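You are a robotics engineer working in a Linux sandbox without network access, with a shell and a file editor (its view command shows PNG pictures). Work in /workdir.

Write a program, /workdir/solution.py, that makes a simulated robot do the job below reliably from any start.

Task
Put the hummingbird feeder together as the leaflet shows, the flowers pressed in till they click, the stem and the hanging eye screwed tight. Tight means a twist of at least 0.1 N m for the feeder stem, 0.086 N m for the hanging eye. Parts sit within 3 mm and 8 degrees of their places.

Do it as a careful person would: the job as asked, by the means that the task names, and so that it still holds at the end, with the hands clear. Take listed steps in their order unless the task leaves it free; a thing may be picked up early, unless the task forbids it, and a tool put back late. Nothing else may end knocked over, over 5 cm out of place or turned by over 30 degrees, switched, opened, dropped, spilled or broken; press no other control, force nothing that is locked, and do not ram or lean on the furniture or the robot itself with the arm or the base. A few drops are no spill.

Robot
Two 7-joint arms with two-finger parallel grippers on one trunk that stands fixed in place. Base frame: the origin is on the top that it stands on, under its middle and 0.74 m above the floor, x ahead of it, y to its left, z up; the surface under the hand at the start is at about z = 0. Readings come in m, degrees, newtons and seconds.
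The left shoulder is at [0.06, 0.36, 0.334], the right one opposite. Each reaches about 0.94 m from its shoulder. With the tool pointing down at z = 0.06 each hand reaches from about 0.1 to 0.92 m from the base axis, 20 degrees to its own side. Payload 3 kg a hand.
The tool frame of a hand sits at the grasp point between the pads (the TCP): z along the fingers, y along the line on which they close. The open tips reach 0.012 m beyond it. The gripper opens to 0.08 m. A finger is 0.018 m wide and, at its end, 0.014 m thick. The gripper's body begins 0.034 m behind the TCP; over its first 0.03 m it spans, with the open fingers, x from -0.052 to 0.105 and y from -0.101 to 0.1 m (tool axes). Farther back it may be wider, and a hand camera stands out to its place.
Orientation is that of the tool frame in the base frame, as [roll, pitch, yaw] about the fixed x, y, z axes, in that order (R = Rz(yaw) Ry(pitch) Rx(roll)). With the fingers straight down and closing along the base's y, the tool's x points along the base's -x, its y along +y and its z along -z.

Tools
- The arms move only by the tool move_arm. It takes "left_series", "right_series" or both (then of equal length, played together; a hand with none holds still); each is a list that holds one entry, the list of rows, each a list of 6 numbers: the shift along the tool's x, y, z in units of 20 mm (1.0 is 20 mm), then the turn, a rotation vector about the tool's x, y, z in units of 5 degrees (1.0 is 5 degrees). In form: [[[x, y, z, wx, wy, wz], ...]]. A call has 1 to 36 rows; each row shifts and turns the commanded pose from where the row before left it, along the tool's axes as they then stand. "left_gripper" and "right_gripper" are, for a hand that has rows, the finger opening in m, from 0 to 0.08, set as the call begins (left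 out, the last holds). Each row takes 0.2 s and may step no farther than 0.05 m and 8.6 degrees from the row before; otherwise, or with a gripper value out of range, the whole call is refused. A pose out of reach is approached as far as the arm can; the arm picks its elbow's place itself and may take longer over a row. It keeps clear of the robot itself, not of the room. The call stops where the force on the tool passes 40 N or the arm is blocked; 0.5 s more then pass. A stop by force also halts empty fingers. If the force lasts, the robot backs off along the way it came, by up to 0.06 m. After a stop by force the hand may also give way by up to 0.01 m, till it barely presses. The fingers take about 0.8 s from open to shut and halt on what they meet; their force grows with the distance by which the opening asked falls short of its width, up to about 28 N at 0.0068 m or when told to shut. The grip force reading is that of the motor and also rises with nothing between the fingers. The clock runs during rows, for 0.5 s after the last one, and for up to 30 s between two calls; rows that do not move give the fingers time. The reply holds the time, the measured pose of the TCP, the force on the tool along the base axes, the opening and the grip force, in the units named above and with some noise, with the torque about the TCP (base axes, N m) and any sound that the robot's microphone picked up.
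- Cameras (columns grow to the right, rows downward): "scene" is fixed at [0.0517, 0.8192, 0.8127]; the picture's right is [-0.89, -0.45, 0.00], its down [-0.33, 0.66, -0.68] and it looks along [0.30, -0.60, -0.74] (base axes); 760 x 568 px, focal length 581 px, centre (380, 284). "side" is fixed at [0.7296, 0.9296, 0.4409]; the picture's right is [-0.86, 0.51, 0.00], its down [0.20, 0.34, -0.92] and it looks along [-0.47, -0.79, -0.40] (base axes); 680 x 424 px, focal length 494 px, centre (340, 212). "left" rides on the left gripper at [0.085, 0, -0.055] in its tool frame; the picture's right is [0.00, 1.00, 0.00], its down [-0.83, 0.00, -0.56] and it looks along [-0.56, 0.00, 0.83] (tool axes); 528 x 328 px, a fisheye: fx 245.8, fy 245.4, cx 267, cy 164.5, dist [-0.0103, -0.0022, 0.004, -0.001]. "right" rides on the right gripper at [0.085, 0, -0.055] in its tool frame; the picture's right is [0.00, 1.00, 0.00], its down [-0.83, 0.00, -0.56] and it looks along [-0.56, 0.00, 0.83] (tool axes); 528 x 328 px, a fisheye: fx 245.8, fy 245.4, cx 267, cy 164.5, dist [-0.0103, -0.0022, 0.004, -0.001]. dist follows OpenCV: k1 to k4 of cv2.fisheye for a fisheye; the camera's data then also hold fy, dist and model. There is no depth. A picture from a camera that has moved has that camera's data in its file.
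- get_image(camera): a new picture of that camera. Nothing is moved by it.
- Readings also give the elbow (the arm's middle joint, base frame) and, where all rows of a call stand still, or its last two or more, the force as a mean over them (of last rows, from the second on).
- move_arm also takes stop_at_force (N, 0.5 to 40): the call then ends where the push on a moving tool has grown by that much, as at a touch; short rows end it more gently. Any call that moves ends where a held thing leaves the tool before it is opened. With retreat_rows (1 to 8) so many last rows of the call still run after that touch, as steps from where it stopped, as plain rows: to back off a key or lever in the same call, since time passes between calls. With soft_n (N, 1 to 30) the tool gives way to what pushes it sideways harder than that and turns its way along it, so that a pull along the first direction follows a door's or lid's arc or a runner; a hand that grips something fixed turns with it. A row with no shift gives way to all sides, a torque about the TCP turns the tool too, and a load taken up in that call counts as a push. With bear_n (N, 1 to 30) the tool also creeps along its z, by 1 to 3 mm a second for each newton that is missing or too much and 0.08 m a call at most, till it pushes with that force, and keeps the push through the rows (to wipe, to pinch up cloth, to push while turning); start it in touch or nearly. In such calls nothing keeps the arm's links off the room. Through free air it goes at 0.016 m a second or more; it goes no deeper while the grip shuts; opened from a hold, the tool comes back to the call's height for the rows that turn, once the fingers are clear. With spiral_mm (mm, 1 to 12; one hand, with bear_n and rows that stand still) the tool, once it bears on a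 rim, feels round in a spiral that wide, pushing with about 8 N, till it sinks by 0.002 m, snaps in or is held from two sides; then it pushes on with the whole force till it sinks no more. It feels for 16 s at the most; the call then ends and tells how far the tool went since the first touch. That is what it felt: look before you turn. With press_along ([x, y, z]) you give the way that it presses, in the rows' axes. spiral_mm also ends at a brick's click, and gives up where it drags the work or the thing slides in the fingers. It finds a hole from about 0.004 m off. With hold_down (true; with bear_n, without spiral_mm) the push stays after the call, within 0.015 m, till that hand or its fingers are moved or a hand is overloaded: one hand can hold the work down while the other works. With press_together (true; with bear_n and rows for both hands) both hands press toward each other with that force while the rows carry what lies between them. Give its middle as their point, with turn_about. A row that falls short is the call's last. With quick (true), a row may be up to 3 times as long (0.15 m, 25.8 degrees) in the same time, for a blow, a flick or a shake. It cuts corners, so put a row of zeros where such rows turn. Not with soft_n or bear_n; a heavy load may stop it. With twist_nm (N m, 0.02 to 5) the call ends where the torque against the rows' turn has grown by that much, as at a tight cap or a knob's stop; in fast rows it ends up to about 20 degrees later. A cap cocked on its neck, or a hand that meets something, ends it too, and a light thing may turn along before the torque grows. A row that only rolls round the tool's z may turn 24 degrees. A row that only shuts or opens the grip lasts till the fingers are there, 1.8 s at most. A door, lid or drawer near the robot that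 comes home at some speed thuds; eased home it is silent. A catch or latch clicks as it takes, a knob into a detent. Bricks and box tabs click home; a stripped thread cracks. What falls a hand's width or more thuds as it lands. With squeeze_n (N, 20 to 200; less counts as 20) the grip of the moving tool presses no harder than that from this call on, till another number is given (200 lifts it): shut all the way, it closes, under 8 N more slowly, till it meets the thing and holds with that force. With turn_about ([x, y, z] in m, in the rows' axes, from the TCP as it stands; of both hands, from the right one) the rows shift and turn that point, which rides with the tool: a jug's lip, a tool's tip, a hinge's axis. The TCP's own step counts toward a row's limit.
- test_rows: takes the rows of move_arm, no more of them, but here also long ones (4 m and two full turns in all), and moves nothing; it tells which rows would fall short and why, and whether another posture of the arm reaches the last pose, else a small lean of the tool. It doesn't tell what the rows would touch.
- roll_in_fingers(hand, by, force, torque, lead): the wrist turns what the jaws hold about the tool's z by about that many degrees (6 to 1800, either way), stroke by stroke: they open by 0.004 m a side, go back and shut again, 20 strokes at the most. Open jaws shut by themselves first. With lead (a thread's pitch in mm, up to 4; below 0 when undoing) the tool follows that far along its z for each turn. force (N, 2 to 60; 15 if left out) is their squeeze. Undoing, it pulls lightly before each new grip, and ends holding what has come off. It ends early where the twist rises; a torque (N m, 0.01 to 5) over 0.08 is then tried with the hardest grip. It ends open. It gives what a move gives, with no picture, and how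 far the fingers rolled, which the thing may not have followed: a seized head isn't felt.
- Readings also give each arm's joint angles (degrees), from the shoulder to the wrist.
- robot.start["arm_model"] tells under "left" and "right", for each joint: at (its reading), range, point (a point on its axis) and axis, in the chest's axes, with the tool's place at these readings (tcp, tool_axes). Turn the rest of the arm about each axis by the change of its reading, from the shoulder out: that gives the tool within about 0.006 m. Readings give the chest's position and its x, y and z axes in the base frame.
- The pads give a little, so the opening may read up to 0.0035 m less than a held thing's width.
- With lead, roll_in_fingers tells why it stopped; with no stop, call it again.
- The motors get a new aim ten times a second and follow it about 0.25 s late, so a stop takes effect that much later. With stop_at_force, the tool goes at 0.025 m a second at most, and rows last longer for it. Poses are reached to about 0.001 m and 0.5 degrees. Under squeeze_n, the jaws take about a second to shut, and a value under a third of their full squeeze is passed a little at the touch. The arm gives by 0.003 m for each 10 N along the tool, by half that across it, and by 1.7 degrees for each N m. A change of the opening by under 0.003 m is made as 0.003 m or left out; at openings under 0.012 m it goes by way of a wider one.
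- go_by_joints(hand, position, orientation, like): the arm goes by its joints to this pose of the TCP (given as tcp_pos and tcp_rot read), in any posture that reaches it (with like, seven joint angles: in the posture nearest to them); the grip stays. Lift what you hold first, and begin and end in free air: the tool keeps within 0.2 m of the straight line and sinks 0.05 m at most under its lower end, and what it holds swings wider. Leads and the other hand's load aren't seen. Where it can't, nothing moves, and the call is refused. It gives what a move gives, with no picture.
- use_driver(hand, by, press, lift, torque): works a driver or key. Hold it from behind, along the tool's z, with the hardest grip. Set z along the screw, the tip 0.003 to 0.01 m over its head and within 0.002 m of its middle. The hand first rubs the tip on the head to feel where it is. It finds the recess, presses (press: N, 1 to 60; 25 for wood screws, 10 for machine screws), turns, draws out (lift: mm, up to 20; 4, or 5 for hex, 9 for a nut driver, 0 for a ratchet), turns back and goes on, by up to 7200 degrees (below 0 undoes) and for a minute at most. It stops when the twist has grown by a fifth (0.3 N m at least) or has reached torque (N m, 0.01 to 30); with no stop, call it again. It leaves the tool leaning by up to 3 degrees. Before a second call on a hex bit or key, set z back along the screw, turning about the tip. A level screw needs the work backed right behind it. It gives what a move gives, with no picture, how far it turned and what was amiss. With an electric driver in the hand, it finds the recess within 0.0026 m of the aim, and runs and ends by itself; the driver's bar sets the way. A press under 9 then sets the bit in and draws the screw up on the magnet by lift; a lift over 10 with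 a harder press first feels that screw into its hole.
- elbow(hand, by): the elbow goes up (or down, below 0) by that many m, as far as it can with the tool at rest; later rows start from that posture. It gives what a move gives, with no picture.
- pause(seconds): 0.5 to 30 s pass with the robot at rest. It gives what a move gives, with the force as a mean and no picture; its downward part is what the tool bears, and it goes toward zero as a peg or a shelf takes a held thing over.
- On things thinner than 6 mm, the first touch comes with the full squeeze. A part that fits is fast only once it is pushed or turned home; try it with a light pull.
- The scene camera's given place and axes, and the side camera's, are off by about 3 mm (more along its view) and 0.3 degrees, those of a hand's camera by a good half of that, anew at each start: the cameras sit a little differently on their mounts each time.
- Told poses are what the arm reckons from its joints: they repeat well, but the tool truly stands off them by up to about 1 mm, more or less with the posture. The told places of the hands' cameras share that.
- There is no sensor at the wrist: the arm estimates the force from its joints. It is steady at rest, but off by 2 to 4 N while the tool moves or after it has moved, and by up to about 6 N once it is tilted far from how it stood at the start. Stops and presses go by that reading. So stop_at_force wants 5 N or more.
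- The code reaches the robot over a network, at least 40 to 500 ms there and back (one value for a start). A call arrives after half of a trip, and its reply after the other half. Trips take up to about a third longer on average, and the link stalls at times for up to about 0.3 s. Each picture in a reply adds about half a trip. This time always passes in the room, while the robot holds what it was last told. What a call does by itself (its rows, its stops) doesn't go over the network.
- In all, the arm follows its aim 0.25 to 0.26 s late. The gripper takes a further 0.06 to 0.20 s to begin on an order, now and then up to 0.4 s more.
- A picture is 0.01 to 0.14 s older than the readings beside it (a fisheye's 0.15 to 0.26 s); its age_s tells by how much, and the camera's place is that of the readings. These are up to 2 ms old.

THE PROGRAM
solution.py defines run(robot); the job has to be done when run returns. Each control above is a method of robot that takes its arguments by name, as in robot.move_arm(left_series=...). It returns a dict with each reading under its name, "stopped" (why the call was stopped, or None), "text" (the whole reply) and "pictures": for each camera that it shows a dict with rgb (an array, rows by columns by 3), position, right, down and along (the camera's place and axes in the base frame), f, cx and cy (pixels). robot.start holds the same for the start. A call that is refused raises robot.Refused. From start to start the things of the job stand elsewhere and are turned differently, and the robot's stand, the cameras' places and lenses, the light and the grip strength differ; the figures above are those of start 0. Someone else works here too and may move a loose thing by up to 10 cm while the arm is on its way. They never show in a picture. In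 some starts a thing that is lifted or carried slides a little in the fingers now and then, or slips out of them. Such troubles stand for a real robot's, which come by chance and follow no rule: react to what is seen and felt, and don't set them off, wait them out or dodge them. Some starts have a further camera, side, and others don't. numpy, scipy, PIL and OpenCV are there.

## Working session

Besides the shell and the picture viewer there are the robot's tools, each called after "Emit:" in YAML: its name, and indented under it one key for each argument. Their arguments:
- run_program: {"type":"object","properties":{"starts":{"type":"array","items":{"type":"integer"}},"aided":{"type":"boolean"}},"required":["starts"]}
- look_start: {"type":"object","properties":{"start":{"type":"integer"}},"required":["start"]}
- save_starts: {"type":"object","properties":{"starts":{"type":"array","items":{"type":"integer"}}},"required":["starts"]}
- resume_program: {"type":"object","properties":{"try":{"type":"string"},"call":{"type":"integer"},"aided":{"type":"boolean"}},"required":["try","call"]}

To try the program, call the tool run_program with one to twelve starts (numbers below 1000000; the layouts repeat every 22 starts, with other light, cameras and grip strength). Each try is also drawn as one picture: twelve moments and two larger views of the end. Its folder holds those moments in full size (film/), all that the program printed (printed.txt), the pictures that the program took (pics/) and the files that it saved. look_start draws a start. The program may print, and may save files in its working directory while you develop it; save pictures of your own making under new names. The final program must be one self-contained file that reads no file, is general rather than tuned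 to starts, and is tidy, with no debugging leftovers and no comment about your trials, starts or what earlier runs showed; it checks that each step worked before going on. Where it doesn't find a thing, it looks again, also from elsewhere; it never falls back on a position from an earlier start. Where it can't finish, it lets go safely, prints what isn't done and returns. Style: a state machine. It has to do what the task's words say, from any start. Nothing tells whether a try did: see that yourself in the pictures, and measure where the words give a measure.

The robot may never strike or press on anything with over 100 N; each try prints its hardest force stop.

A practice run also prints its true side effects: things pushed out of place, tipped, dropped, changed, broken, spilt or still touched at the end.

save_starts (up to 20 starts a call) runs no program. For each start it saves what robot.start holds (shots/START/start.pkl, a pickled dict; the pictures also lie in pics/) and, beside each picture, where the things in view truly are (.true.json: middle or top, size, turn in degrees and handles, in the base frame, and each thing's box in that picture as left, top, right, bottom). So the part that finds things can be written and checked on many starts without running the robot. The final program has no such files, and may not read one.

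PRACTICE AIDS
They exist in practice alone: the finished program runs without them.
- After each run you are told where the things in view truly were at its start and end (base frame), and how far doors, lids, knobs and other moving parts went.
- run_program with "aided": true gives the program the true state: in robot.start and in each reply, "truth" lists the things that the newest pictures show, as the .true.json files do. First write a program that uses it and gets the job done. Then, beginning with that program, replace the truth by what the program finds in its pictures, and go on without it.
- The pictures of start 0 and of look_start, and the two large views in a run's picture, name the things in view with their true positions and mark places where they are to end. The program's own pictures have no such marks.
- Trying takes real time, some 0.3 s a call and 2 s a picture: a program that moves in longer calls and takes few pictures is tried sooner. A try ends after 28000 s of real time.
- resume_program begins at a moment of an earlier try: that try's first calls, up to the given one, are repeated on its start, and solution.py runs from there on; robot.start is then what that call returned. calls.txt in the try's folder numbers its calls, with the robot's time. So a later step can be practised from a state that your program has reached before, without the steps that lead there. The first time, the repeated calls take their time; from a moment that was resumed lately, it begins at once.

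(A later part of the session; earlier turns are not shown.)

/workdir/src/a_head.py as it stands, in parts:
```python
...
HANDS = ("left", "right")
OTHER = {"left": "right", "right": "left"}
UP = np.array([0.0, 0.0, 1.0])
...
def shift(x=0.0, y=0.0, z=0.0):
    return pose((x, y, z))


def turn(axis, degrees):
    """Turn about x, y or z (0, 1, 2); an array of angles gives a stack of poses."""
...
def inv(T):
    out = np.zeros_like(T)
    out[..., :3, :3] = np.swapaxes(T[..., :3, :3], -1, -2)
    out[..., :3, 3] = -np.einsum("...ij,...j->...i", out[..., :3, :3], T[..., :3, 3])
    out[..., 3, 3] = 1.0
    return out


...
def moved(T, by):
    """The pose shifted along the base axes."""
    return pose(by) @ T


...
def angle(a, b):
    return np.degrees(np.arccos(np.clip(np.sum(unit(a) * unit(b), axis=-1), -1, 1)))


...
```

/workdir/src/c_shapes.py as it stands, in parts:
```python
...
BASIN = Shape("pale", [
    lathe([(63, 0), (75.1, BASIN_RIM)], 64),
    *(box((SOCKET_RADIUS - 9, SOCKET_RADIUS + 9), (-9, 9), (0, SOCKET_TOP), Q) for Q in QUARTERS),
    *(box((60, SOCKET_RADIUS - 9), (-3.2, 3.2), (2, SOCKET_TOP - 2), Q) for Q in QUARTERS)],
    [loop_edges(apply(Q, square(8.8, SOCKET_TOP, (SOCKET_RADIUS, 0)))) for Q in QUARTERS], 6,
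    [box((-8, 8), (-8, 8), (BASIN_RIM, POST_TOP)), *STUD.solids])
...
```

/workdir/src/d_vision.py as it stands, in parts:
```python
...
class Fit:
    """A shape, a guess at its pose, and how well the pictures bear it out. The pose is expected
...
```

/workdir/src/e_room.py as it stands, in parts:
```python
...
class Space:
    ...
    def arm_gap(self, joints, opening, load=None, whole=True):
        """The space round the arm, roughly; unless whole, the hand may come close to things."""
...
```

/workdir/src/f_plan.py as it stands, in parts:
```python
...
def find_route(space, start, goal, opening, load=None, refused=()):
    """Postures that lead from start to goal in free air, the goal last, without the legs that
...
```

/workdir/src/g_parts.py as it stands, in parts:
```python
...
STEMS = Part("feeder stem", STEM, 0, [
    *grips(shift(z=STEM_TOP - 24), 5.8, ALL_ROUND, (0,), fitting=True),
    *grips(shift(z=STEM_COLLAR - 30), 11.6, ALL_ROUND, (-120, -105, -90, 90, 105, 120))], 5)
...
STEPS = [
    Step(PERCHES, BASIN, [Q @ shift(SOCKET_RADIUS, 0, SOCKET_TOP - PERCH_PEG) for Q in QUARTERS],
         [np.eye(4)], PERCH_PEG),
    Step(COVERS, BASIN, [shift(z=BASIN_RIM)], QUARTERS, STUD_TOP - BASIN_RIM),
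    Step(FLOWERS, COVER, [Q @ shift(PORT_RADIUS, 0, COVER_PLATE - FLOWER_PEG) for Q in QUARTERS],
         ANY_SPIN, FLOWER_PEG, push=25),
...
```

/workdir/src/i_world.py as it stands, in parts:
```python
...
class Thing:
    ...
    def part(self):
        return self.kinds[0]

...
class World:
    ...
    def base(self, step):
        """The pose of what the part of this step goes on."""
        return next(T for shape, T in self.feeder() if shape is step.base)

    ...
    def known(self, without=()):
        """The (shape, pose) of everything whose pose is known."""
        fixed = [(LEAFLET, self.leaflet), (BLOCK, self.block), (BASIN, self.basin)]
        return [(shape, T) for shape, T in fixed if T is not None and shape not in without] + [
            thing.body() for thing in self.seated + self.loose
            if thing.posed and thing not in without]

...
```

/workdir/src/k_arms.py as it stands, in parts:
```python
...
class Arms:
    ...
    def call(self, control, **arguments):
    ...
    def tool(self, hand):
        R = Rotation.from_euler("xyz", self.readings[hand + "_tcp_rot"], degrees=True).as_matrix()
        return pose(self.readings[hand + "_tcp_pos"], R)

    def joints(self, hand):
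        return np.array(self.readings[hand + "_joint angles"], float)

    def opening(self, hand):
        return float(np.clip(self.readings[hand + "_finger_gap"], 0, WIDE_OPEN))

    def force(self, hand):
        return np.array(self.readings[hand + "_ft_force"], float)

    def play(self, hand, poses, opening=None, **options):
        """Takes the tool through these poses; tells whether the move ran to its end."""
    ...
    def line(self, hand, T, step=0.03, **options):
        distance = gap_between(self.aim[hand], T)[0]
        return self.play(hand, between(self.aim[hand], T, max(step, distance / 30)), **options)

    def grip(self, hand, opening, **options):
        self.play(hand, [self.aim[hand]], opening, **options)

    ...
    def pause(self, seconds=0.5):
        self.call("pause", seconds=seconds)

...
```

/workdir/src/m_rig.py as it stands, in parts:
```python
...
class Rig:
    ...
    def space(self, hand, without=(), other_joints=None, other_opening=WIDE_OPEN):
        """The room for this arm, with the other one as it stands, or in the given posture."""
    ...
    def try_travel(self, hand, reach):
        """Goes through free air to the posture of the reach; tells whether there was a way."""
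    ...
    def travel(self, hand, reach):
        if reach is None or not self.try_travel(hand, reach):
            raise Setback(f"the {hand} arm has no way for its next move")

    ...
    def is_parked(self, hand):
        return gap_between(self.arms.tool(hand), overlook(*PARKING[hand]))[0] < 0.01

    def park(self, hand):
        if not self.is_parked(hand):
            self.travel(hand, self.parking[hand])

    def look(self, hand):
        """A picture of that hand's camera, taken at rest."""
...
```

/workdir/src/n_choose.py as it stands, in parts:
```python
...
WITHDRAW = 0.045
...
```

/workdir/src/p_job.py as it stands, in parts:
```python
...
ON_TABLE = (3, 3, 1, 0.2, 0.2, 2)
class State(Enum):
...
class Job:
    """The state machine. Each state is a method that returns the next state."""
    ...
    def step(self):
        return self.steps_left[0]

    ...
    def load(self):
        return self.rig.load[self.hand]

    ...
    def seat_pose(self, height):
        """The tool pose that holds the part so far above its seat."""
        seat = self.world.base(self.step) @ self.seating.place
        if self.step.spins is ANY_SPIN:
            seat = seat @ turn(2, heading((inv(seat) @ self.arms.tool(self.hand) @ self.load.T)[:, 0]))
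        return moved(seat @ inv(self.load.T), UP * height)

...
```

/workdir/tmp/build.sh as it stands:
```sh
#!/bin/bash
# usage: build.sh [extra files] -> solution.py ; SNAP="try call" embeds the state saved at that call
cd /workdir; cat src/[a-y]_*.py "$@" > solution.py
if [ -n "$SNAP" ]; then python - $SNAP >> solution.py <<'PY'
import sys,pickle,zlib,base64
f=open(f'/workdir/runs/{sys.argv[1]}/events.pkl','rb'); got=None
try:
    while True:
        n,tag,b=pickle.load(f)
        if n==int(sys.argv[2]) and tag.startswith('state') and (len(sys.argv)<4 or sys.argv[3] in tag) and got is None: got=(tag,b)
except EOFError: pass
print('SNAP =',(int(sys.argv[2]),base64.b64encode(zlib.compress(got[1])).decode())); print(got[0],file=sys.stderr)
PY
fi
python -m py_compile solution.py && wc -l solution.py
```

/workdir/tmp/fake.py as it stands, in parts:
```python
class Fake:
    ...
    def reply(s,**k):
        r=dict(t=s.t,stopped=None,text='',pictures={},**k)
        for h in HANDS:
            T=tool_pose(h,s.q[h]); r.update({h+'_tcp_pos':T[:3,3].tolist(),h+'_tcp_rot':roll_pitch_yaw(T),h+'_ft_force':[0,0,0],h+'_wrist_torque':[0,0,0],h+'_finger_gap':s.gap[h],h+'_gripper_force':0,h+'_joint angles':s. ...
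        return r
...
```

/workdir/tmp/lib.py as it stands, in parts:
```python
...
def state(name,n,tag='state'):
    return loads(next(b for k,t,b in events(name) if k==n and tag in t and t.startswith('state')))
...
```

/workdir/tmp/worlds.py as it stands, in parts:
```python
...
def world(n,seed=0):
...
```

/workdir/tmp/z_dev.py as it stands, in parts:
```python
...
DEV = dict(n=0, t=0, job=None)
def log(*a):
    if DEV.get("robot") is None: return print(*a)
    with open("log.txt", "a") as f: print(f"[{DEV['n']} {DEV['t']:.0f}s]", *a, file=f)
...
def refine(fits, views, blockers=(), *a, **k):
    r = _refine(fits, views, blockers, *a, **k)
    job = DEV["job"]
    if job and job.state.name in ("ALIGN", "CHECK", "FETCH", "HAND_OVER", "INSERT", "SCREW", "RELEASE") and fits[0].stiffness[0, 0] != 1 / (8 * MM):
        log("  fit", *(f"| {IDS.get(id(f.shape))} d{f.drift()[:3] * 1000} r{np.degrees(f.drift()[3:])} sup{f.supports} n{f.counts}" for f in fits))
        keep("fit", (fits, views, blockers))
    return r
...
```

```bash
cd /workdir; tail -8 runs/021_start1/log.txt | cut -c1-250; grep -v "  fit" runs/021_start3/log.txt | sed -n '8,200p' | cut -c1-230
```

```text
[56 85s] ALIGN -> INSERT  cpu 2
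[58 87s] lowered z 0.1 F [-0.7  0.2  0.2] Mz 0.34 j7 -104.7 gap 33.5 stopped in row 2 (right hand): the force on the tool changed by as much as was asked; the commanded pose now lies on the row's line, as far along as t  ('basin', 160.0, 0, 0.218, 0.
[64 92s]   fit | COVER d[ 0.43  0.23 -0.16] r[ 0.03 -0.27 -0.05] sup[0.91 0.84] n[272 228] | BASIN d[ 0.28  0.36 -0.06] r[-0.09  0.07  0.03] sup[0.63 0.69] n[144 240]
[64 92s] seat error [-0.09 -0.19 -0.1 ] 0.3492328162304984
[64 92s] INSERT -> CHOOSE  cpu 0
[64 92s] CHOOSE -> INSPECT  cpu 0
[64 92s] INSPECT SETBACK the left arm has no way for its next move
[64 92s] RECOVER -> DONE  cpu 0
[61 104s] INSERT -> CHOOSE  cpu 0
[61 104s] CHOOSE -> INSPECT  cpu 0
[72 126s] INSPECT -> FETCH ('feeder stem', array([ 0.42, -0.11,  0.05]), 'tilt 0') cpu 4
[84 151s] FETCH -> ALIGN left cpu 1
[97 171s] ALIGN -> INSERT  cpu 1
[99 173s] lowered z 3.6 F [-0.4 -0.2 -0.7] Mz 0.11 j7 30.4 gap 6.0 stopped in row 1 (left hand): the force on the tool changed by as much as was asked; the commanded pose now lies on the row's line, as far along as th  ('basin', 5
[99 173s] load [ -0.46  -0.24 125.93] 0.07657946423156048 left
[101 175s] s0 turn 45 z 3.2 F [-1.8  1.2  7.4] Mz -0.02 j7 -12.5 gap 6.0   ('basin', 5.0, 0, 0.331, 0.119, 0.032) (' stem', -108.0, 0, 0.331, 0.119, 0.135)
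[103 177s] s0 turn 45 z 3.0 F [1.6 1.2 6.7] Mz 0.03 j7 -54.3 gap 6.0   ('basin', 5.0, 0, 0.331, 0.119, 0.032) (' stem', -153.0, 0, 0.331, 0.119, 0.135)
[105 179s] s0 turn 45 z 2.9 F [ 0.9 -0.4  7.4] Mz -0.06 j7 -97.2 gap 6.0   ('basin', 5.0, 0, 0.331, 0.119, 0.032) (' stem', 162.0, 0, 0.331, 0.119, 0.135)
[107 182s] s0 turn 45 z 2.8 F [1.4 0.5 7.5] Mz 0.05 j7 -139.4 gap 6.0   ('basin', 5.0, 0, 0.331, 0.119, 0.032) (' stem', 117.0, 0, 0.331, 0.119, 0.135)
[109 184s] s0 turn 45 z 2.8 F [ 0.7 -1.3  8.3] Mz 0.1 j7 -181.2 gap 6.0   ('basin', 5.0, 0, 0.331, 0.119, 0.032) (' stem', 73.0, 0, 0.331, 0.119, 0.134)
[110 187s] open z 2.8 F [ 0.8 -0.1 -0.2] Mz 0.12 j7 -181.2 gap 15.0  
[113 191s] shut z -0.5 F [-0.1  0.4 -0.9] Mz 0.01 j7 71.5 gap 6.0   ('basin', 5.0, 0, 0.33, 0.119, 0.032) (' stem', 73.0, 0, 0.33, 0.119, 0.134)
[115 194s] s1 turn 45 z -0.6 F [-2.5  3.   6.9] Mz 0.0 j7 28.8 gap 6.0   ('basin', 5.0, 0, 0.33, 0.119, 0.032) (' stem', 28.0, 0, 0.331, 0.119, 0.134)
[117 196s] s1 turn 45 z -0.7 F [-2.3  2.1  7.7] Mz -0.07 j7 -13.5 gap 6.0   ('basin', 5.0, 0, 0.331, 0.119, 0.032) (' stem', -17.0, 0, 0.331, 0.119, 0.134)
[119 198s] s1 turn 45 z -0.9 F [-1.5  2.8  6.1] Mz 0.1 j7 -56.1 gap 6.0   ('basin', 5.0, 0, 0.331, 0.119, 0.032) (' stem', -62.0, 0, 0.331, 0.119, 0.134)
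[121 200s] s1 turn 45 z -0.9 F [1.8 2.2 7.5] Mz -0.12 j7 -98.6 gap 6.0   ('basin', 5.0, 0, 0.331, 0.119, 0.032) (' stem', -107.0, 0, 0.331, 0.119, 0.134)
[123 202s] s1 turn 45 z -1.1 F [ 1.8  2.9 10.2] Mz 0.01 j7 -141.3 gap 6.0   ('basin', 5.0, 0, 0.331, 0.119, 0.032) (' stem', -152.0, 0, 0.331, 0.119, 0.134)
[125 205s] s1 turn 41 z -1.2 F [2.3 1.3 7.5] Mz -0.03 j7 -179.9 gap 6.0   ('basin', 5.0, 0, 0.331, 0.119, 0.032) (' stem', 167.0, 0, 0.33, 0.119, 0.134)
[126 208s] open z -1.2 F [ 1.1  0.4 -0.7] Mz 0.0 j7 -180.0 gap 15.0  
[129 212s] shut z -4.8 F [ 0.3  0.6 -0.8] Mz -0.07 j7 74.1 gap 6.0   ('basin', 5.0, 0, 0.33, 0.119, 0.032) (' stem', 167.0, 0, 0.33, 0.119, 0.134)
[131 214s] s2 turn 45 z -4.9 F [-2.4  2.6  7.8] Mz 0.05 j7 31.2 gap 6.0   ('basin', 5.0, 0, 0.33, 0.119, 0.032) (' stem', 122.0, 0, 0.33, 0.119, 0.134)
[133 217s] s2 turn 45 z -5.0 F [-2.1  1.4  7.2] Mz 0.03 j7 -11.4 gap 6.0   ('basin', 5.0, 0, 0.33, 0.119, 0.032) (' stem', 77.0, 0, 0.33, 0.119, 0.133)
[135 219s] s2 turn 45 z -5.2 F [-2.7  2.9  9.5] Mz 0.05 j7 -53.8 gap 6.0   ('basin', 4.0, 0, 0.33, 0.119, 0.032) (' stem', 32.0, 0, 0.33, 0.119, 0.133)
[137 221s] s2 turn 45 z -5.3 F [-2.6  2.1  8.1] Mz 0.0 j7 -96.5 gap 6.0   ('basin', 4.0, 0, 0.331, 0.119, 0.032) (' stem', -12.0, 0, 0.331, 0.119, 0.133)
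[139 223s] s2 turn 45 z -5.5 F [-2.5  3.5  8.4] Mz 0.08 j7 -139.3 gap 6.0   ('basin', 4.0, 0, 0.331, 0.119, 0.032) (' stem', -57.0, 0, 0.331, 0.119, 0.133)
[141 226s] s2 turn 44 z -5.6 F [-2.3  1.9  7.4] Mz 0.01 j7 -180.6 gap 6.0   ('basin', 4.0, 0, 0.331, 0.119, 0.032) (' stem', -101.0, 0, 0.331, 0.119, 0.133)
[142 229s] open z -5.7 F [ 1.  -0.2 -1.1] Mz 0.04 j7 -180.6 gap 15.0  
[145 234s] shut z -8.5 F [ 0.7 -0.3 -0.3] Mz 0.0 j7 73.3 gap 6.0   ('basin', 4.0, 0, 0.33, 0.12, 0.032) (' stem', -91.0, 0, 0.33, 0.12, 0.133)
[147 236s] s3 turn 45 z -8.7 F [-1.3  2.8  8.1] Mz -0.03 j7 31.0 gap 6.0   ('basin', 4.0, 0, 0.33, 0.119, 0.032) (' stem', -136.0, 0, 0.33, 0.119, 0.133)
[149 238s] s3 turn 45 z -8.8 F [-3.2  2.3  7.6] Mz 0.02 j7 -11.8 gap 6.0   ('basin', 4.0, 0, 0.33, 0.119, 0.032) (' stem', 178.0, 0, 0.331, 0.119, 0.133)
[151 240s] s3 turn 45 z -9.0 F [1.3 2.1 6.9] Mz 0.13 j7 -54.3 gap 6.0   ('basin', 4.0, 0, 0.331, 0.118, 0.032) (' stem', 133.0, 0, 0.331, 0.118, 0.133)
[153 242s] s3 turn 45 z -9.2 F [-0.6 -0.6  8.2] Mz -0.07 j7 -97.3 gap 6.0   ('basin', 4.0, 0, 0.33, 0.118, 0.032) (' stem', 88.0, 0, 0.33, 0.118, 0.132)
[155 245s] s3 turn 45 z -9.3 F [-0.8 -1.1  9.7] Mz 0.09 j7 -140.0 gap 6.0   ('basin', 4.0, 0, 0.33, 0.118, 0.032) (' stem', 43.0, 0, 0.33, 0.118, 0.132)
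[157 247s] s3 turn 43 z -9.4 F [ 2.5 -0.9  5.8] Mz 0.16 j7 -181.0 gap 6.0   ('basin', 4.0, 0, 0.33, 0.118, 0.032) (' stem', 0.0, 0, 0.33, 0.118, 0.132)
[158 249s] open z -9.4 F [ 1.1  0.3 -0.5] Mz 0.13 j7 -181.0 gap 15.0  
[161 254s] shut z -8.5 F [-3.7 -2.4 10.2] Mz 0.01 j7 74.4 gap 6.0   ('basin', 4.0, 0, 0.331, 0.118, 0.032) (' stem', -97.0, 0, 0.331, 0.118, 0.133)
[163 256s] s4 turn 45 z -8.8 F [-3.3 -0.4 10.5] Mz 0.08 j7 31.6 gap 6.0   ('basin', 4.0, 0, 0.331, 0.119, 0.032) (' stem', -142.0, 0, 0.331, 0.119, 0.133)
[165 258s] s4 turn 45 z -9.0 F [-0.5  2.1  7.6] Mz 0.03 j7 -11.0 gap 6.0   ('basin', 4.0, 0, 0.331, 0.119, 0.032) (' stem', 173.0, 0, 0.331, 0.119, 0.133)
[167 261s] s4 turn 45 z -9.0 F [0.8 1.  5.2] Mz -0.04 j7 -53.4 gap 6.0   ('basin', 4.0, 0, 0.331, 0.119, 0.032) (' stem', 128.0, 0, 0.331, 0.119, 0.133)
[169 263s] s4 turn 45 z -9.1 F [0.1 0.5 7. ] Mz 0.03 j7 -96.1 gap 6.0   ('basin', 4.0, 0, 0.331, 0.119, 0.032) (' stem', 83.0, 0, 0.331, 0.119, 0.132)
[171 265s] s4 turn 45 z -9.1 F [0.5 1.9 7.4] Mz 0.01 j7 -138.7 gap 6.0   ('basin', 4.0, 0, 0.33, 0.119, 0.032) (' stem', 38.0, 0, 0.33, 0.119, 0.132)
[173 267s] s4 turn 44 z -9.3 F [ 0.8 -1.8  6.8] Mz -0.06 j7 -180.6 gap 6.0   ('basin', 3.0, 0, 0.33, 0.119, 0.032) (' stem', -6.0, 0, 0.33, 0.119, 0.132)
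[174 270s] open z -9.3 F [ 0.3  0.6 -0.2] Mz -0.05 j7 -180.6 gap 15.0  
[177 275s] shut z -8.6 F [-1.9 -1.5 10.2] Mz 0.0 j7 74.4 gap 6.0   ('basin', 4.0, 0, 0.331, 0.119, 0.032) (' stem', -104.0, 0, 0.331, 0.119, 0.133)
[179 277s] s5 turn 45 z -8.7 F [ 0.4 -0.6  7.6] Mz -0.14 j7 32.3 gap 6.0   ('basin', 4.0, 0, 0.331, 0.119, 0.032) (' stem', -149.0, 0, 0.331, 0.119, 0.133)
[181 279s] s5 turn 45 z -8.9 F [-0.5  2.8 10.1] Mz 0.03 j7 -10.2 gap 6.0   ('basin', 4.0, 0, 0.331, 0.119, 0.032) (' stem', 166.0, 0, 0.331, 0.119, 0.133)
[183 281s] s5 turn 45 z -9.1 F [1.  2.  8.6] Mz -0.18 j7 -53.0 gap 6.0   ('basin', 4.0, 0, 0.331, 0.119, 0.032) (' stem', 121.0, 0, 0.331, 0.119, 0.133)
[185 284s] s5 turn 45 z -9.2 F [0.9 0.8 6.7] Mz -0.09 j7 -95.8 gap 6.0   ('basin', 4.0, 0, 0.331, 0.118, 0.032) (' stem', 76.0, 0, 0.331, 0.118, 0.132)
[187 286s] s5 turn 45 z -9.4 F [-0.3 -1.6  7. ] Mz 0.03 j7 -138.4 gap 6.0   ('basin', 4.0, 0, 0.331, 0.119, 0.032) (' stem', 31.0, 0, 0.331, 0.119, 0.132)
[189 288s] s5 turn 44 z -9.5 F [ 1.2 -2.5  6.9] Mz 0.08 j7 -180.6 gap 6.0   ('basin', 4.0, 0, 0.331, 0.119, 0.032) (' stem', -13.0, 0, 0.331, 0.119, 0.132)
[190 290s] open z -9.5 F [ 0.8  0.5 -0.1] Mz 0.11 j7 -180.5 gap 15.0  
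[193 295s] shut z -8.7 F [ 0.5 -1.4  9.4] Mz 0.01 j7 74.6 gap 6.0   ('basin', 4.0, 0, 0.331, 0.119, 0.032) (' stem', -106.0, 0, 0.331, 0.119, 0.133)
[195 297s] s6 turn 45 z -8.9 F [-1.4 -2.3  6.6] Mz 0.01 j7 32.0 gap 6.0   ('basin', 4.0, 0, 0.331, 0.119, 0.032) (' stem', -151.0, 0, 0.331, 0.119, 0.133)
[197 300s] s6 turn 45 z -9.0 F [1.1 2.6 9.6] Mz 0.04 j7 -10.5 gap 6.0   ('basin', 4.0, 0, 0.332, 0.118, 0.032) (' stem', 163.0, 0, 0.332, 0.118, 0.133)
[199 302s] s6 turn 45 z -8.8 F [3.5 2.4 8.9] Mz 0.09 j7 -53.1 gap 6.0   ('basin', 4.0, 0, 0.332, 0.118, 0.032) (' stem', 118.0, 0, 0.331, 0.117, 0.133)
[201 304s] s6 turn 45 z -8.9 F [ 0.3 -0.1  9.4] Mz 0.06 j7 -96.0 gap 6.0   ('basin', 3.0, 0, 0.33, 0.118, 0.032) (' stem', 73.0, 0, 0.33, 0.118, 0.132)
[203 306s] s6 turn 45 z -9.2 F [ 0.7 -2.2  7.2] Mz 0.07 j7 -138.8 gap 6.0   ('basin', 3.0, 0, 0.33, 0.118, 0.032) (' stem', 28.0, 0, 0.33, 0.118, 0.132)
[205 309s] s6 turn 44 z -9.3 F [0.3 0.  8.3] Mz 0.05 j7 -180.6 gap 6.0   ('basin', 3.0, 0, 0.33, 0.119, 0.032) (' stem', -17.0, 0, 0.33, 0.119, 0.132)
[206 312s] open z -9.3 F [ 0.8  0.4 -0.9] Mz 0.11 j7 -180.5 gap 15.0  
[209 317s] shut z -8.5 F [-0.8 -1.1 10. ] Mz 0.04 j7 74.8 gap 6.0   ('basin', 3.0, 0, 0.331, 0.119, 0.032) (' stem', -115.0, 0, 0.331, 0.119, 0.133)
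[211 322s] twist 0.05 z -8.6 F [-2.4  1.6  9.4] Mz 0.05 j7 46.8 gap 6.0   ('basin', 3.0, 0, 0.33, 0.119, 0.032) (' stem', -144.0, 0, 0.331, 0.119, 0.133)
[213 327s] twist 0.10 z -8.7 F [-0.1 -1.2  7.8] Mz -0.06 j7 18.3 gap 6.0   ('basin', 3.0, 0, 0.331, 0.119, 0.032) (' stem', -174.0, 0, 0.331, 0.119, 0.133)
[215 330s] twist 0.20 z -8.7 F [ 0.7  0.1 -1.6] Mz 0.0 j7 11.8 gap 6.0 stopped in row 4 (left hand): the torque grew by the amount asked; the commanded pose is now the measured one  ('basin', 3.0, 0, 0.331, 0.119, 0.032) (' stem',
[217 332s] s7 turn 45 z -8.9 F [-2.6  2.3  8.6] Mz -0.01 j7 -31.0 gap 6.0   ('basin', 3.0, 0, 0.331, 0.119, 0.032) (' stem', 134.0, 0, 0.331, 0.119, 0.133)
[219 335s] s7 turn 45 z -9.0 F [-1.9  2.7  8.3] Mz -0.06 j7 -73.5 gap 6.0   ('basin', 3.0, 0, 0.331, 0.119, 0.032) (' stem', 89.0, 0, 0.331, 0.119, 0.132)
[221 337s] s7 turn 45 z -9.3 F [-2.3  1.4  7.8] Mz -0.03 j7 -116.2 gap 6.0   ('basin', 3.0, 0, 0.331, 0.119, 0.032) (' stem', 44.0, 0, 0.331, 0.119, 0.132)
[223 339s] s7 turn 45 z -9.5 F [-1.4  2.   9.4] Mz 0.02 j7 -159.1 gap 6.0   ('basin', 3.0, 0, 0.331, 0.119, 0.032) (' stem', -1.0, 0, 0.331, 0.119, 0.132)
[225 341s] s7 turn 26 z -9.5 F [0.6 1.2 4.2] Mz 0.02 j7 -184.0 gap 6.0   ('basin', 3.0, 0, 0.331, 0.119, 0.032) (' stem', -28.0, 0, 0.331, 0.119, 0.132)
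[226 344s] open z -9.5 F [0.5 0.5 0.4] Mz 0.01 j7 -184.0 gap 15.0  
[229 348s] shut z -8.5 F [1.3 0.8 7.6] Mz 0.15 j7 71.1 gap 6.0   ('basin', 3.0, 0, 0.331, 0.118, 0.032) (' stem', -125.0, 0, 0.331, 0.118, 0.133)
[231 353s] twist 0.05 z -8.7 F [-2.   2.3  8.6] Mz 0.01 j7 43.1 gap 6.0   ('basin', 3.0, 0, 0.331, 0.118, 0.032) (' stem', -154.0, 0, 0.331, 0.118, 0.133)
[233 359s] twist 0.10 z -8.7 F [1.1 0.9 6.7] Mz 0.0 j7 14.8 gap 6.0   ('basin', 3.0, 0, 0.331, 0.118, 0.032) (' stem', 176.0, 0, 0.331, 0.118, 0.133)
[235 364s] twist 0.20 z -8.8 F [2.2 2.  7.4] Mz 0.07 j7 -13.5 gap 6.0   ('basin', 3.0, 0, 0.331, 0.118, 0.032) (' stem', 146.0, 0, 0.331, 0.118, 0.133)
[237 366s] s8 turn 45 z -9.0 F [1.8 1.9 7.7] Mz -0.01 j7 -56.3 gap 6.0   ('basin', 3.0, 0, 0.331, 0.118, 0.032) (' stem', 101.0, 0, 0.331, 0.118, 0.132)
[239 368s] s8 turn 45 z -9.4 F [2.4 1.1 7.4] Mz 0.03 j7 -98.8 gap 6.0   ('basin', 3.0, 0, 0.331, 0.118, 0.032) (' stem', 56.0, 0, 0.331, 0.118, 0.132)
[241 370s] s8 turn 45 z -9.5 F [1.  2.4 9.4] Mz 0.09 j7 -141.4 gap 6.0   ('basin', 3.0, 0, 0.331, 0.118, 0.032) (' stem', 11.0, 0, 0.331, 0.118, 0.132)
[243 372s] s8 turn 45 z -9.6 F [-1.4  1.7  9.4] Mz 0.07 j7 -183.9 gap 6.0   ('basin', 3.0, 0, 0.331, 0.118, 0.032) (' stem', -34.0, 0, 0.331, 0.118, 0.132)
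[244 375s] open z -9.6 F [ 0.4 -0.3 -0.3] Mz 0.04 j7 -183.9 gap 15.0  
[247 379s] shut z -8.9 F [-1.4 -0.3 11.4] Mz 0.0 j7 71.2 gap 6.0   ('basin', 3.0, 0, 0.331, 0.118, 0.032) (' stem', -127.0, 0, 0.331, 0.118, 0.133)
[249 382s] twist 0.05 z -8.9 F [0.5 0.2 1. ] Mz 0.17 j7 67.7 gap 6.0 stopped in row 4 (left hand): the torque grew by the amount asked; the commanded pose is now the measured one  ('basin', 4.0, 0, 0.331, 0.118, 0.032) (' stem', -
[251 386s] twist 0.10 z -9.0 F [-1.5  2.7  8.2] Mz -0.08 j7 39.3 gap 6.0   ('basin', 3.0, 0, 0.331, 0.118, 0.032) (' stem', -161.0, 0, 0.331, 0.118, 0.133)
[253 388s] twist 0.20 z -8.7 F [ 0.1 -0.3  0.7] Mz -0.02 j7 39.6 gap 6.0 stopped in row 1 (left hand): the force on the tool passed its limit at 47 N (the readings are from after the stop); the commanded pose is now the mea ['stop
[257 394s] free twist 0.03 step 2 z 56.5 F [ 0.4 -0.4 -0.2] Mz 0.11 j7 33.9 gap 79.7 stopped in row 4 (left hand): the torque grew by the amount asked; the commanded pose is now the measured one ['stops so far: 1, the hardest at 4
[258 396s] back z 57.0 F [ 0.4 -0.6  0.6] Mz 0.2 j7 61.7 gap 79.7  ['stops so far: 1, the hardest at 47 N']
[259 397s] free twist 0.03 step 8 z 55.9 F [ 1.  -0.6  0.2] Mz 0.0 j7 33.8 gap 79.7  ['stops so far: 1, the hardest at 47 N']
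[260 399s] back z 56.3 F [1.8 0.6 0.5] Mz 0.09 j7 61.7 gap 79.7  ['stops so far: 1, the hardest at 47 N']
[261 403s] free twist 0.05 step 2 z 56.4 F [1.2 0.2 0. ] Mz 0.02 j7 34.0 gap 79.7  ['stops so far: 1, the hardest at 47 N']
[262 404s] back z 56.8 F [0.5 0.5 0.3] Mz 0.07 j7 61.7 gap 79.7  ['stops so far: 1, the hardest at 47 N']
[263 406s] free twist 0.05 step 8 z 56.3 F [ 0.9  0.3 -0.2] Mz 0.04 j7 33.6 gap 79.7  ['stops so far: 1, the hardest at 47 N']
[264 407s] back z 55.9 F [ 0.4 -0.3 -0.2] Mz 0.03 j7 61.5 gap 79.7  ['stops so far: 1, the hardest at 47 N']
[265 412s] free twist 0.10 step 2 z 56.2 F [1.  0.7 0.1] Mz 0.11 j7 34.0 gap 79.7  ['stops so far: 1, the hardest at 47 N']
[266 413s] back z 56.8 F [ 0.7 -0.5  0. ] Mz 0.0 j7 61.4 gap 79.7  ['stops so far: 1, the hardest at 47 N']
[267 415s] free twist 0.10 step 8 z 56.8 F [ 1.1 -0.3  0.7] Mz -0.05 j7 33.6 gap 79.7  ['stops so far: 1, the hardest at 47 N']
[268 416s] back z 56.3 F [ 0.  -0.2 -0.8] Mz 0.13 j7 61.4 gap 79.7  ['stops so far: 1, the hardest at 47 N']
[271 417s] seat error [0.05 0.17 1.44] 0.286309795473
[271 417s] INSERT -> CHOOSE  cpu 2
[271 417s] CHOOSE -> INSPECT  cpu 0
[281 436s] INSPECT -> FETCH ('rain guard', array([0.56, 0.44, 0.04]), 'tilt 0') cpu 2
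[290 451s] FETCH -> ALIGN left cpu 1
[305 478s] ALIGN -> INSERT  cpu 3
[307 483s] lowered z 4.6 F [ 0.6 -0.2  0.2] Mz -0.25 j7 -2.4 gap 27.9 stopped in row 4 (left hand): the force on the tool changed by as much as was asked; the commanded pose now lies on the row's line, as far along as th ['stops s
[313 490s] seat error [ 0.19 -0.05  2.47] 0.13949368586318286
[313 490s] INSERT -> CHOOSE  cpu 0
[313 490s] CHOOSE -> INSPECT  cpu 0
[313 490s] INSPECT SETBACK the right arm has no way for its next move
[313 490s] RECOVER -> DONE  cpu 0
```

```bash
cd /workdir; export OMP_NUM_THREADS=1 OPENBLAS_NUM_THREADS=1; cat tmp/fake.py; cat > tmp/t30.py <<'E'
exec(open('tmp/lib.py').read())
for name,n in (('021_start1',64),('021_start3',313)):
    job=state(name,n,'state inspect'); rig=job.rig
    for h in HANDS:
        sp=rig.space(h); q=rig.arms.joints(h)
        t=time.time(); r=find_route(sp,q,rig.parking[h].joints,0.08)
        print(h,q,rig.arms.tool(h)[:3,3],'gap',sp.arm_gap(q,0.08),sp.arm_gap(rig.parking[h].joints,0.08),r and len(r),time.time()-t)
E
python tmp/t30.py
```

```text
class Fake:
    """kinematics-only stand-in for the robot"""
    class Refused(Exception): pass
    def __init__(s,readings):
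        s.q={h:np.array(readings[h+'_joint angles'],float) for h in HANDS}; s.gap={h:readings[h+'_finger_gap'] for h in HANDS}; s.t=0; s.pic=start(0)['pictures']; s.width={h:0 for h in HANDS}
    def reply(s,**k):
        r=dict(t=s.t,stopped=None,text='',pictures={},**k)
        for h in HANDS:
            T=tool_pose(h,s.q[h]); r.update({h+'_tcp_pos':T[:3,3].tolist(),h+'_tcp_rot':roll_pitch_yaw(T),h+'_ft_force':[0,0,0],h+'_wrist_torque':[0,0,0],h+'_finger_gap':s.gap[h],h+'_gripper_force':0,h+'_joint angles':s.q[h].tolist()})
        return r
    def pause(s,seconds): s.t+=seconds; return s.reply()
    def get_image(s,camera): return dict(pictures=s.pic)
    def go_by_joints(s,hand,position,orientation,like): s.t+=0.8+np.abs(s.q[hand]-like).max()/40; s.q[hand]=np.array(like); return s.reply()
    def move_arm(s,**k):
        for h in HANDS:
            if h+'_series' in k:
                T=tool_pose(h,s.q[h]); P=[]; rows=k[h+'_series'][0]; assert len(rows)<=36
                for r in rows:
                    r=np.array(r); T=T@nudge(np.r_[r[:3]*0.02,np.radians(r[3:]*5)]); P.append(T)
                tr=follow(h,s.q[h],P); s.t+=0.5+0.2*len(rows)
                if tr is None: print('FAKE: cannot follow',h,s.q[h].round())
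                else: s.q[h]=tr[-1]
                if h+'_gripper' in k: s.gap[h]=max(k[h+'_gripper'],s.width[h])
        return s.reply()
def faked(job):
    job.arms.robot=Fake(job.arms.readings); Arms.call=_call; return job
left [ 143.4  -12.2  -65.5  156.   -32.3   51.9 -194.6] [0.15 0.04 0.14] gap 0.027897537088406296 0.04579068412672279 None 0.6617476940155029
right [   7.4   56.6   64.1  109.7  -28.3   62.  -106.1] [0.24 0.17 0.12] gap 0.035532647759727115 0.04579068412672279 2 0.04868602752685547
left [ 40.4  17.4   3.9 117.7  -3.8  95.2  -2.6] [0.36 0.09 0.2 ] gap 0.03402032207229051 0.04579068412672279 2 0.05619478225708008
right [ 67.3 -17.5   9.2 149.7 -24.9  38.   75. ] [0.19 0.07 0.28] gap 0.05 0.04579068412672279 None 0.5186605453491211
```

```bash
cd /workdir; python - <<'E'
import re
s=open('src/m_rig.py').read()
s=s.replace('''        if not self.is_parked(hand):
            self.travel(hand, self.parking[hand])
''','''        """Takes the arm out of the way; if the other one blocks it, that one goes first."""
        if not self.is_parked(hand) and not self.try_travel(hand, self.parking[hand]):
            self.travel(OTHER[hand], self.parking[OTHER[hand]])
            self.travel(hand, self.parking[hand])
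''')
open('src/m_rig.py','w').write(s)
E
cat > tmp/x5.py <<'E'
def rel(self,tag,pic=False,mean=0):
    a,h=self.arms,self.hand
    s=(tag,'z %.1f'%((a.tool(h)[2,3]-self.goal[2,3])*1000),'Fz',a.force(h)[2],'Mz',a.readings[h+'_wrist_torque'][2],'j7 %.0f'%a.joints(h)[6],'gap %.1f'%(a.opening(h)*1000),(a.reply.get('stopped') or '')[8:60],*[l for l in a.reply['text'].split('\n') if l.startswith('heard')])
    if mean:
        M=[]
        for k in range(mean): a.pause(0.5); M.append(a.readings[h+'_wrist_torque'][2])
        s+=('M',np.array(M))
    if pic:
        a.call('get_image',camera='scene')
        s+=tuple((t['name'][-3:],int(t['yaw']),t['tilt'],t['centre'][2]) for t in DEV['truth'] if t['name'] in (self.step.part.name,'feeder basin','feeder stem'))
    log(*s)
def spin(self,deg,step=24,dz=0,**o):
    a,h=self.arms,self.hand
    n=int(np.ceil(abs(deg)/step)); T=a.aim[h]
    ok=a.play(h,[T@turn(2,deg*k/n)@shift(z=dz*k/n) for k in range(1,n+1)],**o)
    return ok
def insert(self):
    a,h,st=self.arms,self.hand,self.step
    goal=self.goal=self.seat_pose(self.seating.slide)
    a.line(h,moved(goal,-UP*0.005*(self.seating.slide==0)),stop_at_force=10); rel(self,'lowered',True)
    if st.twist:
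        log('load',self.load.T[:3,3]*1000,angle(self.load.T[:3,2],-UP), h)
        sg=1 if h=='right' else -1
        w=self.load.width; stem=st.part is STEMS; P=0.003
        def room(): 
            j=a.joints(h)[6]; return (105-j) if sg>0 else (j+195)
        def regrip():
            a.line(h,a.aim[h]@shift(z=-P*self.pressed)); a.grip(h,w+0.009 if stem else 0.036)
            spin(self,-(min(270,290-room()) if stem else 180)); a.grip(h,0)
        stops=0
        for stroke in range(9 if stem else 16):
            amount=min(room(),270 if stem else 180)
            a.line(h,a.aim[h]@shift(z=P)); self.pressed=1
            ok=spin(self,amount,12,amount/360*0.001,twist_nm=0.1); rel(self,'s%d turn %d'%(stroke,amount),True)
            if not ok:
                self.pressed=0; stops+=1
                if stops==1 or room()<90: 
                    if room()<90: regrip()
                a.line(h,a.aim[h]@shift(z=P)); self.pressed=1; rel(self,' pressed',True,4)
                for k in range(8):
                    spin(self,8,2); rel(self,' +8',True,4)
                    if abs(a.readings[h+'_wrist_torque'][2])>0.7: break
                if stops>=1 and stroke>2: 
                    a.line(h,a.aim[h]@shift(z=-P)); break
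            if stem or room()<110: regrip()
    a.grip(h,self.seating.opening); th=self.load.thing; th.T=self.world.base(st)@self.seating.place; self.rig.load[h]=None
    a.line(h,a.aim[h]@shift(z=-WITHDRAW)); a.line(h,moved(a.aim[h],UP*0.02),opening=0.08)
    if st.twist: rel(self,'free',True,4)
    views=[self.rig.look(h),self.rig.look(OTHER[h])]
    fs=[Fit(th.part.shape,th.T,(3,3,3,5,5,5)),Fit(st.base,self.world.base(st),ON_TABLE)]
    refine(fs,views,[b for b in self.world.known() if b[0] is not st.base],slack=1.5)
    log('seat error',(inv(fs[1].T@self.seating.place)@fs[0].T)[:3,3]*1000,angle(fs[0].T[:3,2],UP))
    self.world.seated.append(th)
    if st.part is STEMS: self.world.basin=refine([Fit(BASIN,self.world.basin,(3,3,1,.2,.2,10))],views,[b for b in self.world.known() if b[0] is not BASIN]).T
    return State.CHOOSE
Job.insert=insert
Job.finish=lambda self: State.DONE
_init=Job.__init__
def _i(self,robot):
    _init(self,robot)
    STEPS[:]=[STEPS[i] for i in (1,3,4,5,6,7)]
Job.__init__=_i
E
tmp/build.sh tmp/z_dev.py tmp/x5.py
```

```text
2445 solution.py
```

Emit:
run_program:
  starts: [1,3]
  aided: true

```text
start 1: the program ran to its end; ended at 365 s after 309 calls; force stops 0; side effects: none; picture: runs/022_start1/film.png
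truly, at the start (base frame, m): feeder basin middle [0.218, 0.169, 0.032], turned 160.0 degrees; feeder cover middle [0.262, 0.422, 0.011], turned -103.0 degrees; perch middle [0.136, -0.143, 0.009], turned 68.0 degrees; perch middle [0.415, 0.073, 0.009], turned -25.0 degrees; perch middle [0.529, -0.064, 0.009], turned -34.0 degrees; perch middle [0.474, -0.225, 0.009], turned -43.0 degrees; rain guard middle [0.46, 0.408, 0.024], turned -94.0 degrees; bead middle [0.63, 0.6, 0.009], turned -91.0 degrees; ant moat middle [0.261, 0.612, 0.015], turned 23.0 degrees; feeding flower middle [0.477, 0.18, 0.012], turned 70.0 degrees; feeding flower middle [0.332, 0.002, 0.012], turned 172.0 degrees; feeding flower middle [0.167, -0.036, 0.012], turned -15.0 degrees; feeding flower middle [0.188, -0.291, 0.012], turned -136.0 degrees; feeder stem middle [0.408, -0.118, 0.081], turned -90.0 degrees; hanging eye middle [0.452, 0.529, 0.012], turned -127.0 degrees; leaflet middle [0.667, 0.103, 0.133], turned -93.0 degrees
truly, at the end (base frame, m): feeder basin middle [0.218, 0.172, 0.032], turned 158.0 degrees; feeder cover middle [0.218, 0.172, 0.045], turned -24.0 degrees; perch middle [0.136, -0.143, 0.009], turned 68.0 degrees; perch middle [0.415, 0.073, 0.009], turned -25.0 degrees; perch middle [0.529, -0.064, 0.009], turned -34.0 degrees; perch middle [0.474, -0.225, 0.009], turned -43.0 degrees; rain guard middle [0.484, 0.338, 0.024], turned -92.0 degrees; bead middle [0.63, 0.6, 0.009], turned -91.0 degrees; ant moat middle [0.261, 0.612, 0.015], turned 23.0 degrees; feeding flower middle [0.477, 0.18, 0.012], turned 70.0 degrees; feeding flower middle [0.332, 0.002, 0.012], turned 172.0 degrees; feeding flower middle [0.167, -0.036, 0.012], turned -15.0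 degrees; feeding flower middle [0.188, -0.291, 0.012], turned -136.0 degrees; feeder stem middle [0.218, 0.172, 0.133], turned -74.0 degrees; hanging eye middle [0.452, 0.529, 0.012], turned -127.0 degrees; leaflet middle [0.667, 0.103, 0.133], turned -93.0 degrees
seated 2 t 365 cpu 25 ['the rain guard cannot be made out']

start 3: the program ran to its end; ended at 1192 s after 792 calls; force stops 0; side effects: none; picture: runs/022_start3/film.png
truly, at the start (base frame, m): feeder basin middle [0.329, 0.118, 0.032], turned 5.0 degrees; feeder cover middle [0.312, 0.381, 0.011], turned -158.0 degrees; perch middle [0.498, 0.114, 0.009], turned 7.0 degrees; perch middle [0.316, -0.401, 0.009], turned -80.0 degrees; perch middle [0.118, -0.16, 0.009], turned -86.0 degrees; perch middle [0.402, -0.345, 0.014], turned 152.0 degrees; rain guard middle [0.557, 0.44, 0.024], turned -86.0 degrees; bead middle [0.303, 0.633, 0.009], turned -153.0 degrees; ant moat middle [0.409, 0.634, 0.015], turned 91.0 degrees; feeding flower middle [0.466, -0.039, 0.014], turned 21.0 degrees; feeding flower middle [0.342, -0.325, 0.012], turned -81.0 degrees; feeding flower middle [0.472, -0.109, 0.012], turned 159.0 degrees; feeding flower middle [0.232, -0.256, 0.012], turned -46.0 degrees; feeder stem middle [0.425, -0.115, 0.081], turned -91.0 degrees; hanging eye middle [0.505, 0.563, 0.012], turned -30.0 degrees; leaflet middle [0.674, 0.11, 0.133], turned -90.0 degrees
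truly, at the end (base frame, m): feeder basin middle [0.33, 0.12, 0.032], turned 4.0 degrees; feeder cover middle [0.33, 0.12, 0.045], turned -86.0 degrees; perch middle [0.498, 0.114, 0.009], turned 7.0 degrees; perch middle [0.316, -0.401, 0.009], turned -80.0 degrees; perch middle [0.118, -0.16, 0.009], turned -86.0 degrees; perch middle [0.402, -0.345, 0.014], turned 152.0 degrees; rain guard middle [0.329, 0.12, 0.128], turned 172.0 degrees; bead middle [0.329, 0.12, 0.161], turned 77.0 degrees; ant moat middle [0.329, 0.12, 0.185], turned 5.0 degrees; feeding flower middle [0.466, -0.039, 0.014], turned 21.0 degrees; feeding flower middle [0.472, -0.109, 0.012], turned 159.0 degrees; feeding flower middle [0.232, -0.256, 0.012], turned -46.0 degrees; feeder stem middle [0.33, 0.12, 0.133], turned -176.0 degrees; hanging eye middle [0.33, 0.12, 0.224], turned 51.0 degrees; leaflet middle [0.674, 0.11, 0.133], turned -90.0 degrees; drying block middle [0.351, -0.15, 0.013], turned -91.0 degrees
seated 6 t 1190 cpu 41 []
```

```bash
cd /workdir; for r in 1 3; do grep -E "turn|pressed|lowered|load|seat error|free" runs/022_start$r/log.txt | sed -e 's/stopped//; s/hand): the torque grew by the amount.*asked/STOP/' | cut -c1-190; done
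```

```text
[56 82s] lowered z 0.2 Fz -0.5 Mz 0.18 j7 -103 gap 33.5 in row 2 (right hand): the force on the tool changed ('sin', 160, 0, 0.032) ('ver', -19, 0, 0.045) ('tem', -90, 0, 0.081)
[62 87s] seat error [0.53 0.01 0.01] 0.34978535813574263
[96 137s] lowered z 3.7 Fz 1.1 Mz 0.09 j7 -33 gap 6.1 in row 1 (right hand): the force on the tool changed ('sin', 160, 0, 0.032) ('tem', 55, 0, 0.135)
[96 137s] load [  0.56  -0.24 125.7 ] 0.21777899616281568 right
[99 140s] s0 turn 138 z 3.4 Fz 2.0 Mz 0.15 j7 45 gap 6.1 in row 8 (right hand): the torque grew by the amount ('sin', 160, 0, 0.032) ('tem', -25, 0, 0.135)
[109 151s]  pressed z 3.0 Fz 3.2 Mz 0.14 j7 -179 gap 5.8  M [0.12 0.12 0.12 0.11] ('sin', 160, 0, 0.032) ('tem', -25, 0, 0.135)
[164 212s] s1 turn 270 z 2.8 Fz 0.0 Mz 0.16 j7 80 gap 6.1 in row 23 (right hand): the torque grew by the amoun ('sin', 159, 0, 0.032) ('tem', 4, 0, 0.134)
[174 223s]  pressed z 2.8 Fz 7.2 Mz 0.09 j7 -179 gap 6.1  M [0.11 0.1  0.11 0.1 ] ('sin', 159, 0, 0.032) ('tem', 4, 0, 0.134)
[229 280s] s2 turn 270 z 1.7 Fz 4.1 Mz 0.08 j7 80 gap 6.1  ('sin', 158, 0, 0.032) ('tem', 31, 0, 0.133)
[236 290s] s3 turn 270 z 2.2 Fz -0.9 Mz 0.05 j7 -138 gap 5.8 in row 5 (right hand): the torque grew by the amount ('sin', 158, 0, 0.032) ('tem', -10, 0, 0.133)
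[242 295s]  pressed z 2.2 Fz 5.1 Mz 0.06 j7 -138 gap 5.8  M [0.07 0.05 0.05 0.05] ('sin', 158, 0, 0.032) ('tem', -10, 0, 0.133)
[299 351s] free z 66.9 Fz 1.2 Mz -0.05 j7 -76 gap 79.9  M [-0.05 -0.05 -0.04 -0.04] ('sin', 158, 0, 0.032) ('tem', -74, 0, 0.133)
[301 351s] seat error [0.32 0.09 1.2 ] 0.25286803904666777
[55 97s] lowered z -0.3 Fz 1.6 Mz 0.13 j7 -158 gap 33.7 in row 2 (right hand): the force on the tool changed ('sin', 5, 0, 0.032) ('ver', -84, 0, 0.045) ('tem', -91, 0, 0.081)
[61 104s] seat error [0.4  0.4  0.06] 0.2021875404635891
[99 172s] lowered z 3.6 Fz -0.3 Mz 0.02 j7 31 gap 5.9 in row 1 (left hand): the force on the tool changed  ('sin', 5, 0, 0.032) ('tem', -55, 0, 0.135)
[99 172s] load [  0.06  -0.03 126.47] 0.09399828505716602 left
[102 179s] s0 turn 226 z 2.3 Fz -0.2 Mz 0.0 j7 -160 gap 5.9 in row 18 (left hand): the torque grew by the amount ('sin', 5, 0, 0.032) ('tem', 100, 0, 0.134)
[112 194s]  pressed z 2.0 Fz 7.9 Mz 0.14 j7 78 gap 6.0  M [0.15 0.14 0.14 0.14] ('sin', 5, 0, 0.032) ('tem', 100, 0, 0.134)
[167 270s] s1 turn 270 z 2.4 Fz -0.7 Mz -0.02 j7 48 gap 6.0 in row 6 (left hand): the torque grew by the amount  ('sin', 5, 0, 0.032) ('tem', -6, 0, 0.134)
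[173 277s]  pressed z 2.4 Fz 6.5 Mz -0.03 j7 48 gap 6.0  M [-0.05 -0.06 -0.04 -0.06] ('sin', 5, 0, 0.032) ('tem', -6, 0, 0.134)
[228 353s] s2 turn 270 z 2.1 Fz 0.5 Mz 0.08 j7 46 gap 6.0 in row 6 (left hand): the torque grew by the amount  ('sin', 5, 0, 0.032) ('tem', -114, 0, 0.134)
[234 361s]  pressed z 2.1 Fz 7.5 Mz 0.07 j7 46 gap 6.0  M [0.07 0.06 0.07 0.07] ('sin', 5, 0, 0.032) ('tem', -114, 0, 0.134)
[289 439s] s3 turn 270 z 1.0 Fz 5.2 Mz 0.08 j7 -165 gap 6.0  ('sin', 5, 0, 0.032) ('tem', -84, 0, 0.133)
[296 452s] s4 turn 270 z 2.2 Fz -0.1 Mz 0.06 j7 56 gap 6.0 in row 4 (left hand): the torque grew by the amount  ('sin', 6, 0, 0.032) ('tem', -109, 0, 0.133)
[302 460s]  pressed z 2.2 Fz 8.0 Mz 0.06 j7 56 gap 6.0  M [0.07 0.07 0.07 0.05] ('sin', 6, 0, 0.032) ('tem', -109, 0, 0.133)
[359 537s] free z 66.6 Fz 0.0 Mz 0.09 j7 -5 gap 79.7  M [0.09 0.1  0.09 0.09] ('sin', 6, 0, 0.032) ('tem', -172, 0, 0.133)
[361 537s] seat error [ 0.27 -0.89  1.58] 0.7637634484376663
[396 598s] lowered z 62.2 Fz -1.3 Mz -0.3 j7 4 gap 27.6 in row 2 (left hand): the force on the tool changed  ('sin', 6, 0, 0.032) ('ard', 176, 5, 0.186) ('tem', -172, 0, 0.133)
[402 605s] seat error [-0.65  0.54  1.76] 0.29467333653156585
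[434 662s] lowered z -0.2 Fz 0.1 Mz -0.09 j7 3 gap 22.7  ('sin', 6, 0, 0.032) ('ead', 76, 3, 0.168) ('tem', -172, 0, 0.133)
[440 669s] seat error [-0.18 -0.67  3.03] 0.9101657911695662
[473 726s] lowered z 3.5 Fz 0.2 Mz 0.02 j7 -8 gap 51.4 in row 2 (left hand): the force on the tool changed  ('sin', 6, 0, 0.032) ('oat', 8, 0, 0.185) ('tem', -172, 0, 0.133)
[479 733s] seat error [0.74 0.26 1.67] 0.12525449438256964
[545 855s] lowered z 7.2 Fz 0.7 Mz 0.02 j7 -32 gap 5.0 in row 1 (right hand): the force on the tool changed ('sin', 6, 0, 0.032) ('tem', -172, 0, 0.133) ('eye', 96, 0, 0.225)
[545 855s] load [-0.54  0.05 29.01] 7.254422645764984 right
[548 860s] s0 turn 136 z 8.2 Fz -0.1 Mz 0.02 j7 50 gap 6.0 in row 8 (right hand): the torque grew by the amount ('sin', 6, 1, 0.033) ('tem', -173, 1, 0.134) ('eye', 13, 1, 0.226)
[558 875s]  pressed z 7.8 Fz 6.6 Mz 0.07 j7 -128 gap 6.3  M [0.06 0.06 0.06 0.05] ('sin', 6, 0, 0.032) ('tem', -173, 0, 0.133) ('eye', 13, 0, 0.225)
[609 943s] s1 turn 169 z 7.9 Fz 0.4 Mz -0.06 j7 -54 gap 5.0 in row 3 (right hand): the torque grew by the amount ('sin', 6, 0, 0.033) ('tem', -173, 0, 0.133) ('eye', -61, 1, 0.225)
[615 951s]  pressed z 7.9 Fz 6.0 Mz -0.08 j7 -54 gap 5.0  M [-0.07 -0.08 -0.08 -0.08] ('sin', 6, 0, 0.033) ('tem', -173, 0, 0.133) ('eye', -61, 1, 0.225)
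[670 1028s] s2 turn 180 z 7.3 Fz 1.3 Mz 0.2 j7 -122 gap 5.7 in row 6 (right hand): the torque grew by the amount ('sin', 3, 1, 0.033) ('tem', -176, 1, 0.134) ('eye', -174, 1, 0.226)
[676 1036s]  pressed z 7.0 Fz 6.7 Mz 0.08 j7 -122 gap 5.7  M [0.08 0.08 0.08 0.07] ('sin', 3, 1, 0.033) ('tem', -176, 1, 0.133) ('eye', -174, 1, 0.225)
[727 1104s] s3 turn 162 z 5.7 Fz 0.7 Mz -0.15 j7 -50 gap 5.0 in row 2 (right hand): the torque grew by the amount ('sin', 4, 0, 0.032) ('tem', -175, 0, 0.133) ('eye', 114, 0, 0.224)
[733 1112s]  pressed z 5.8 Fz 6.3 Mz -0.2 j7 -50 gap 5.0  M [-0.19 -0.19 -0.18 -0.19] ('sin', 4, 0, 0.032) ('tem', -175, 0, 0.133) ('eye', 114, 0, 0.224)
[790 1190s] free z 70.4 Fz -1.1 Mz -0.03 j7 13 gap 79.5  M [-0.03 -0.03 -0.03 -0.04] ('sin', 4, 0, 0.032) ('tem', -176, 0, 0.133) ('eye', 51, 0, 0.224)
[792 1190s] seat error [ 0.65 -2.05  1.28] 3.434185368466963
```

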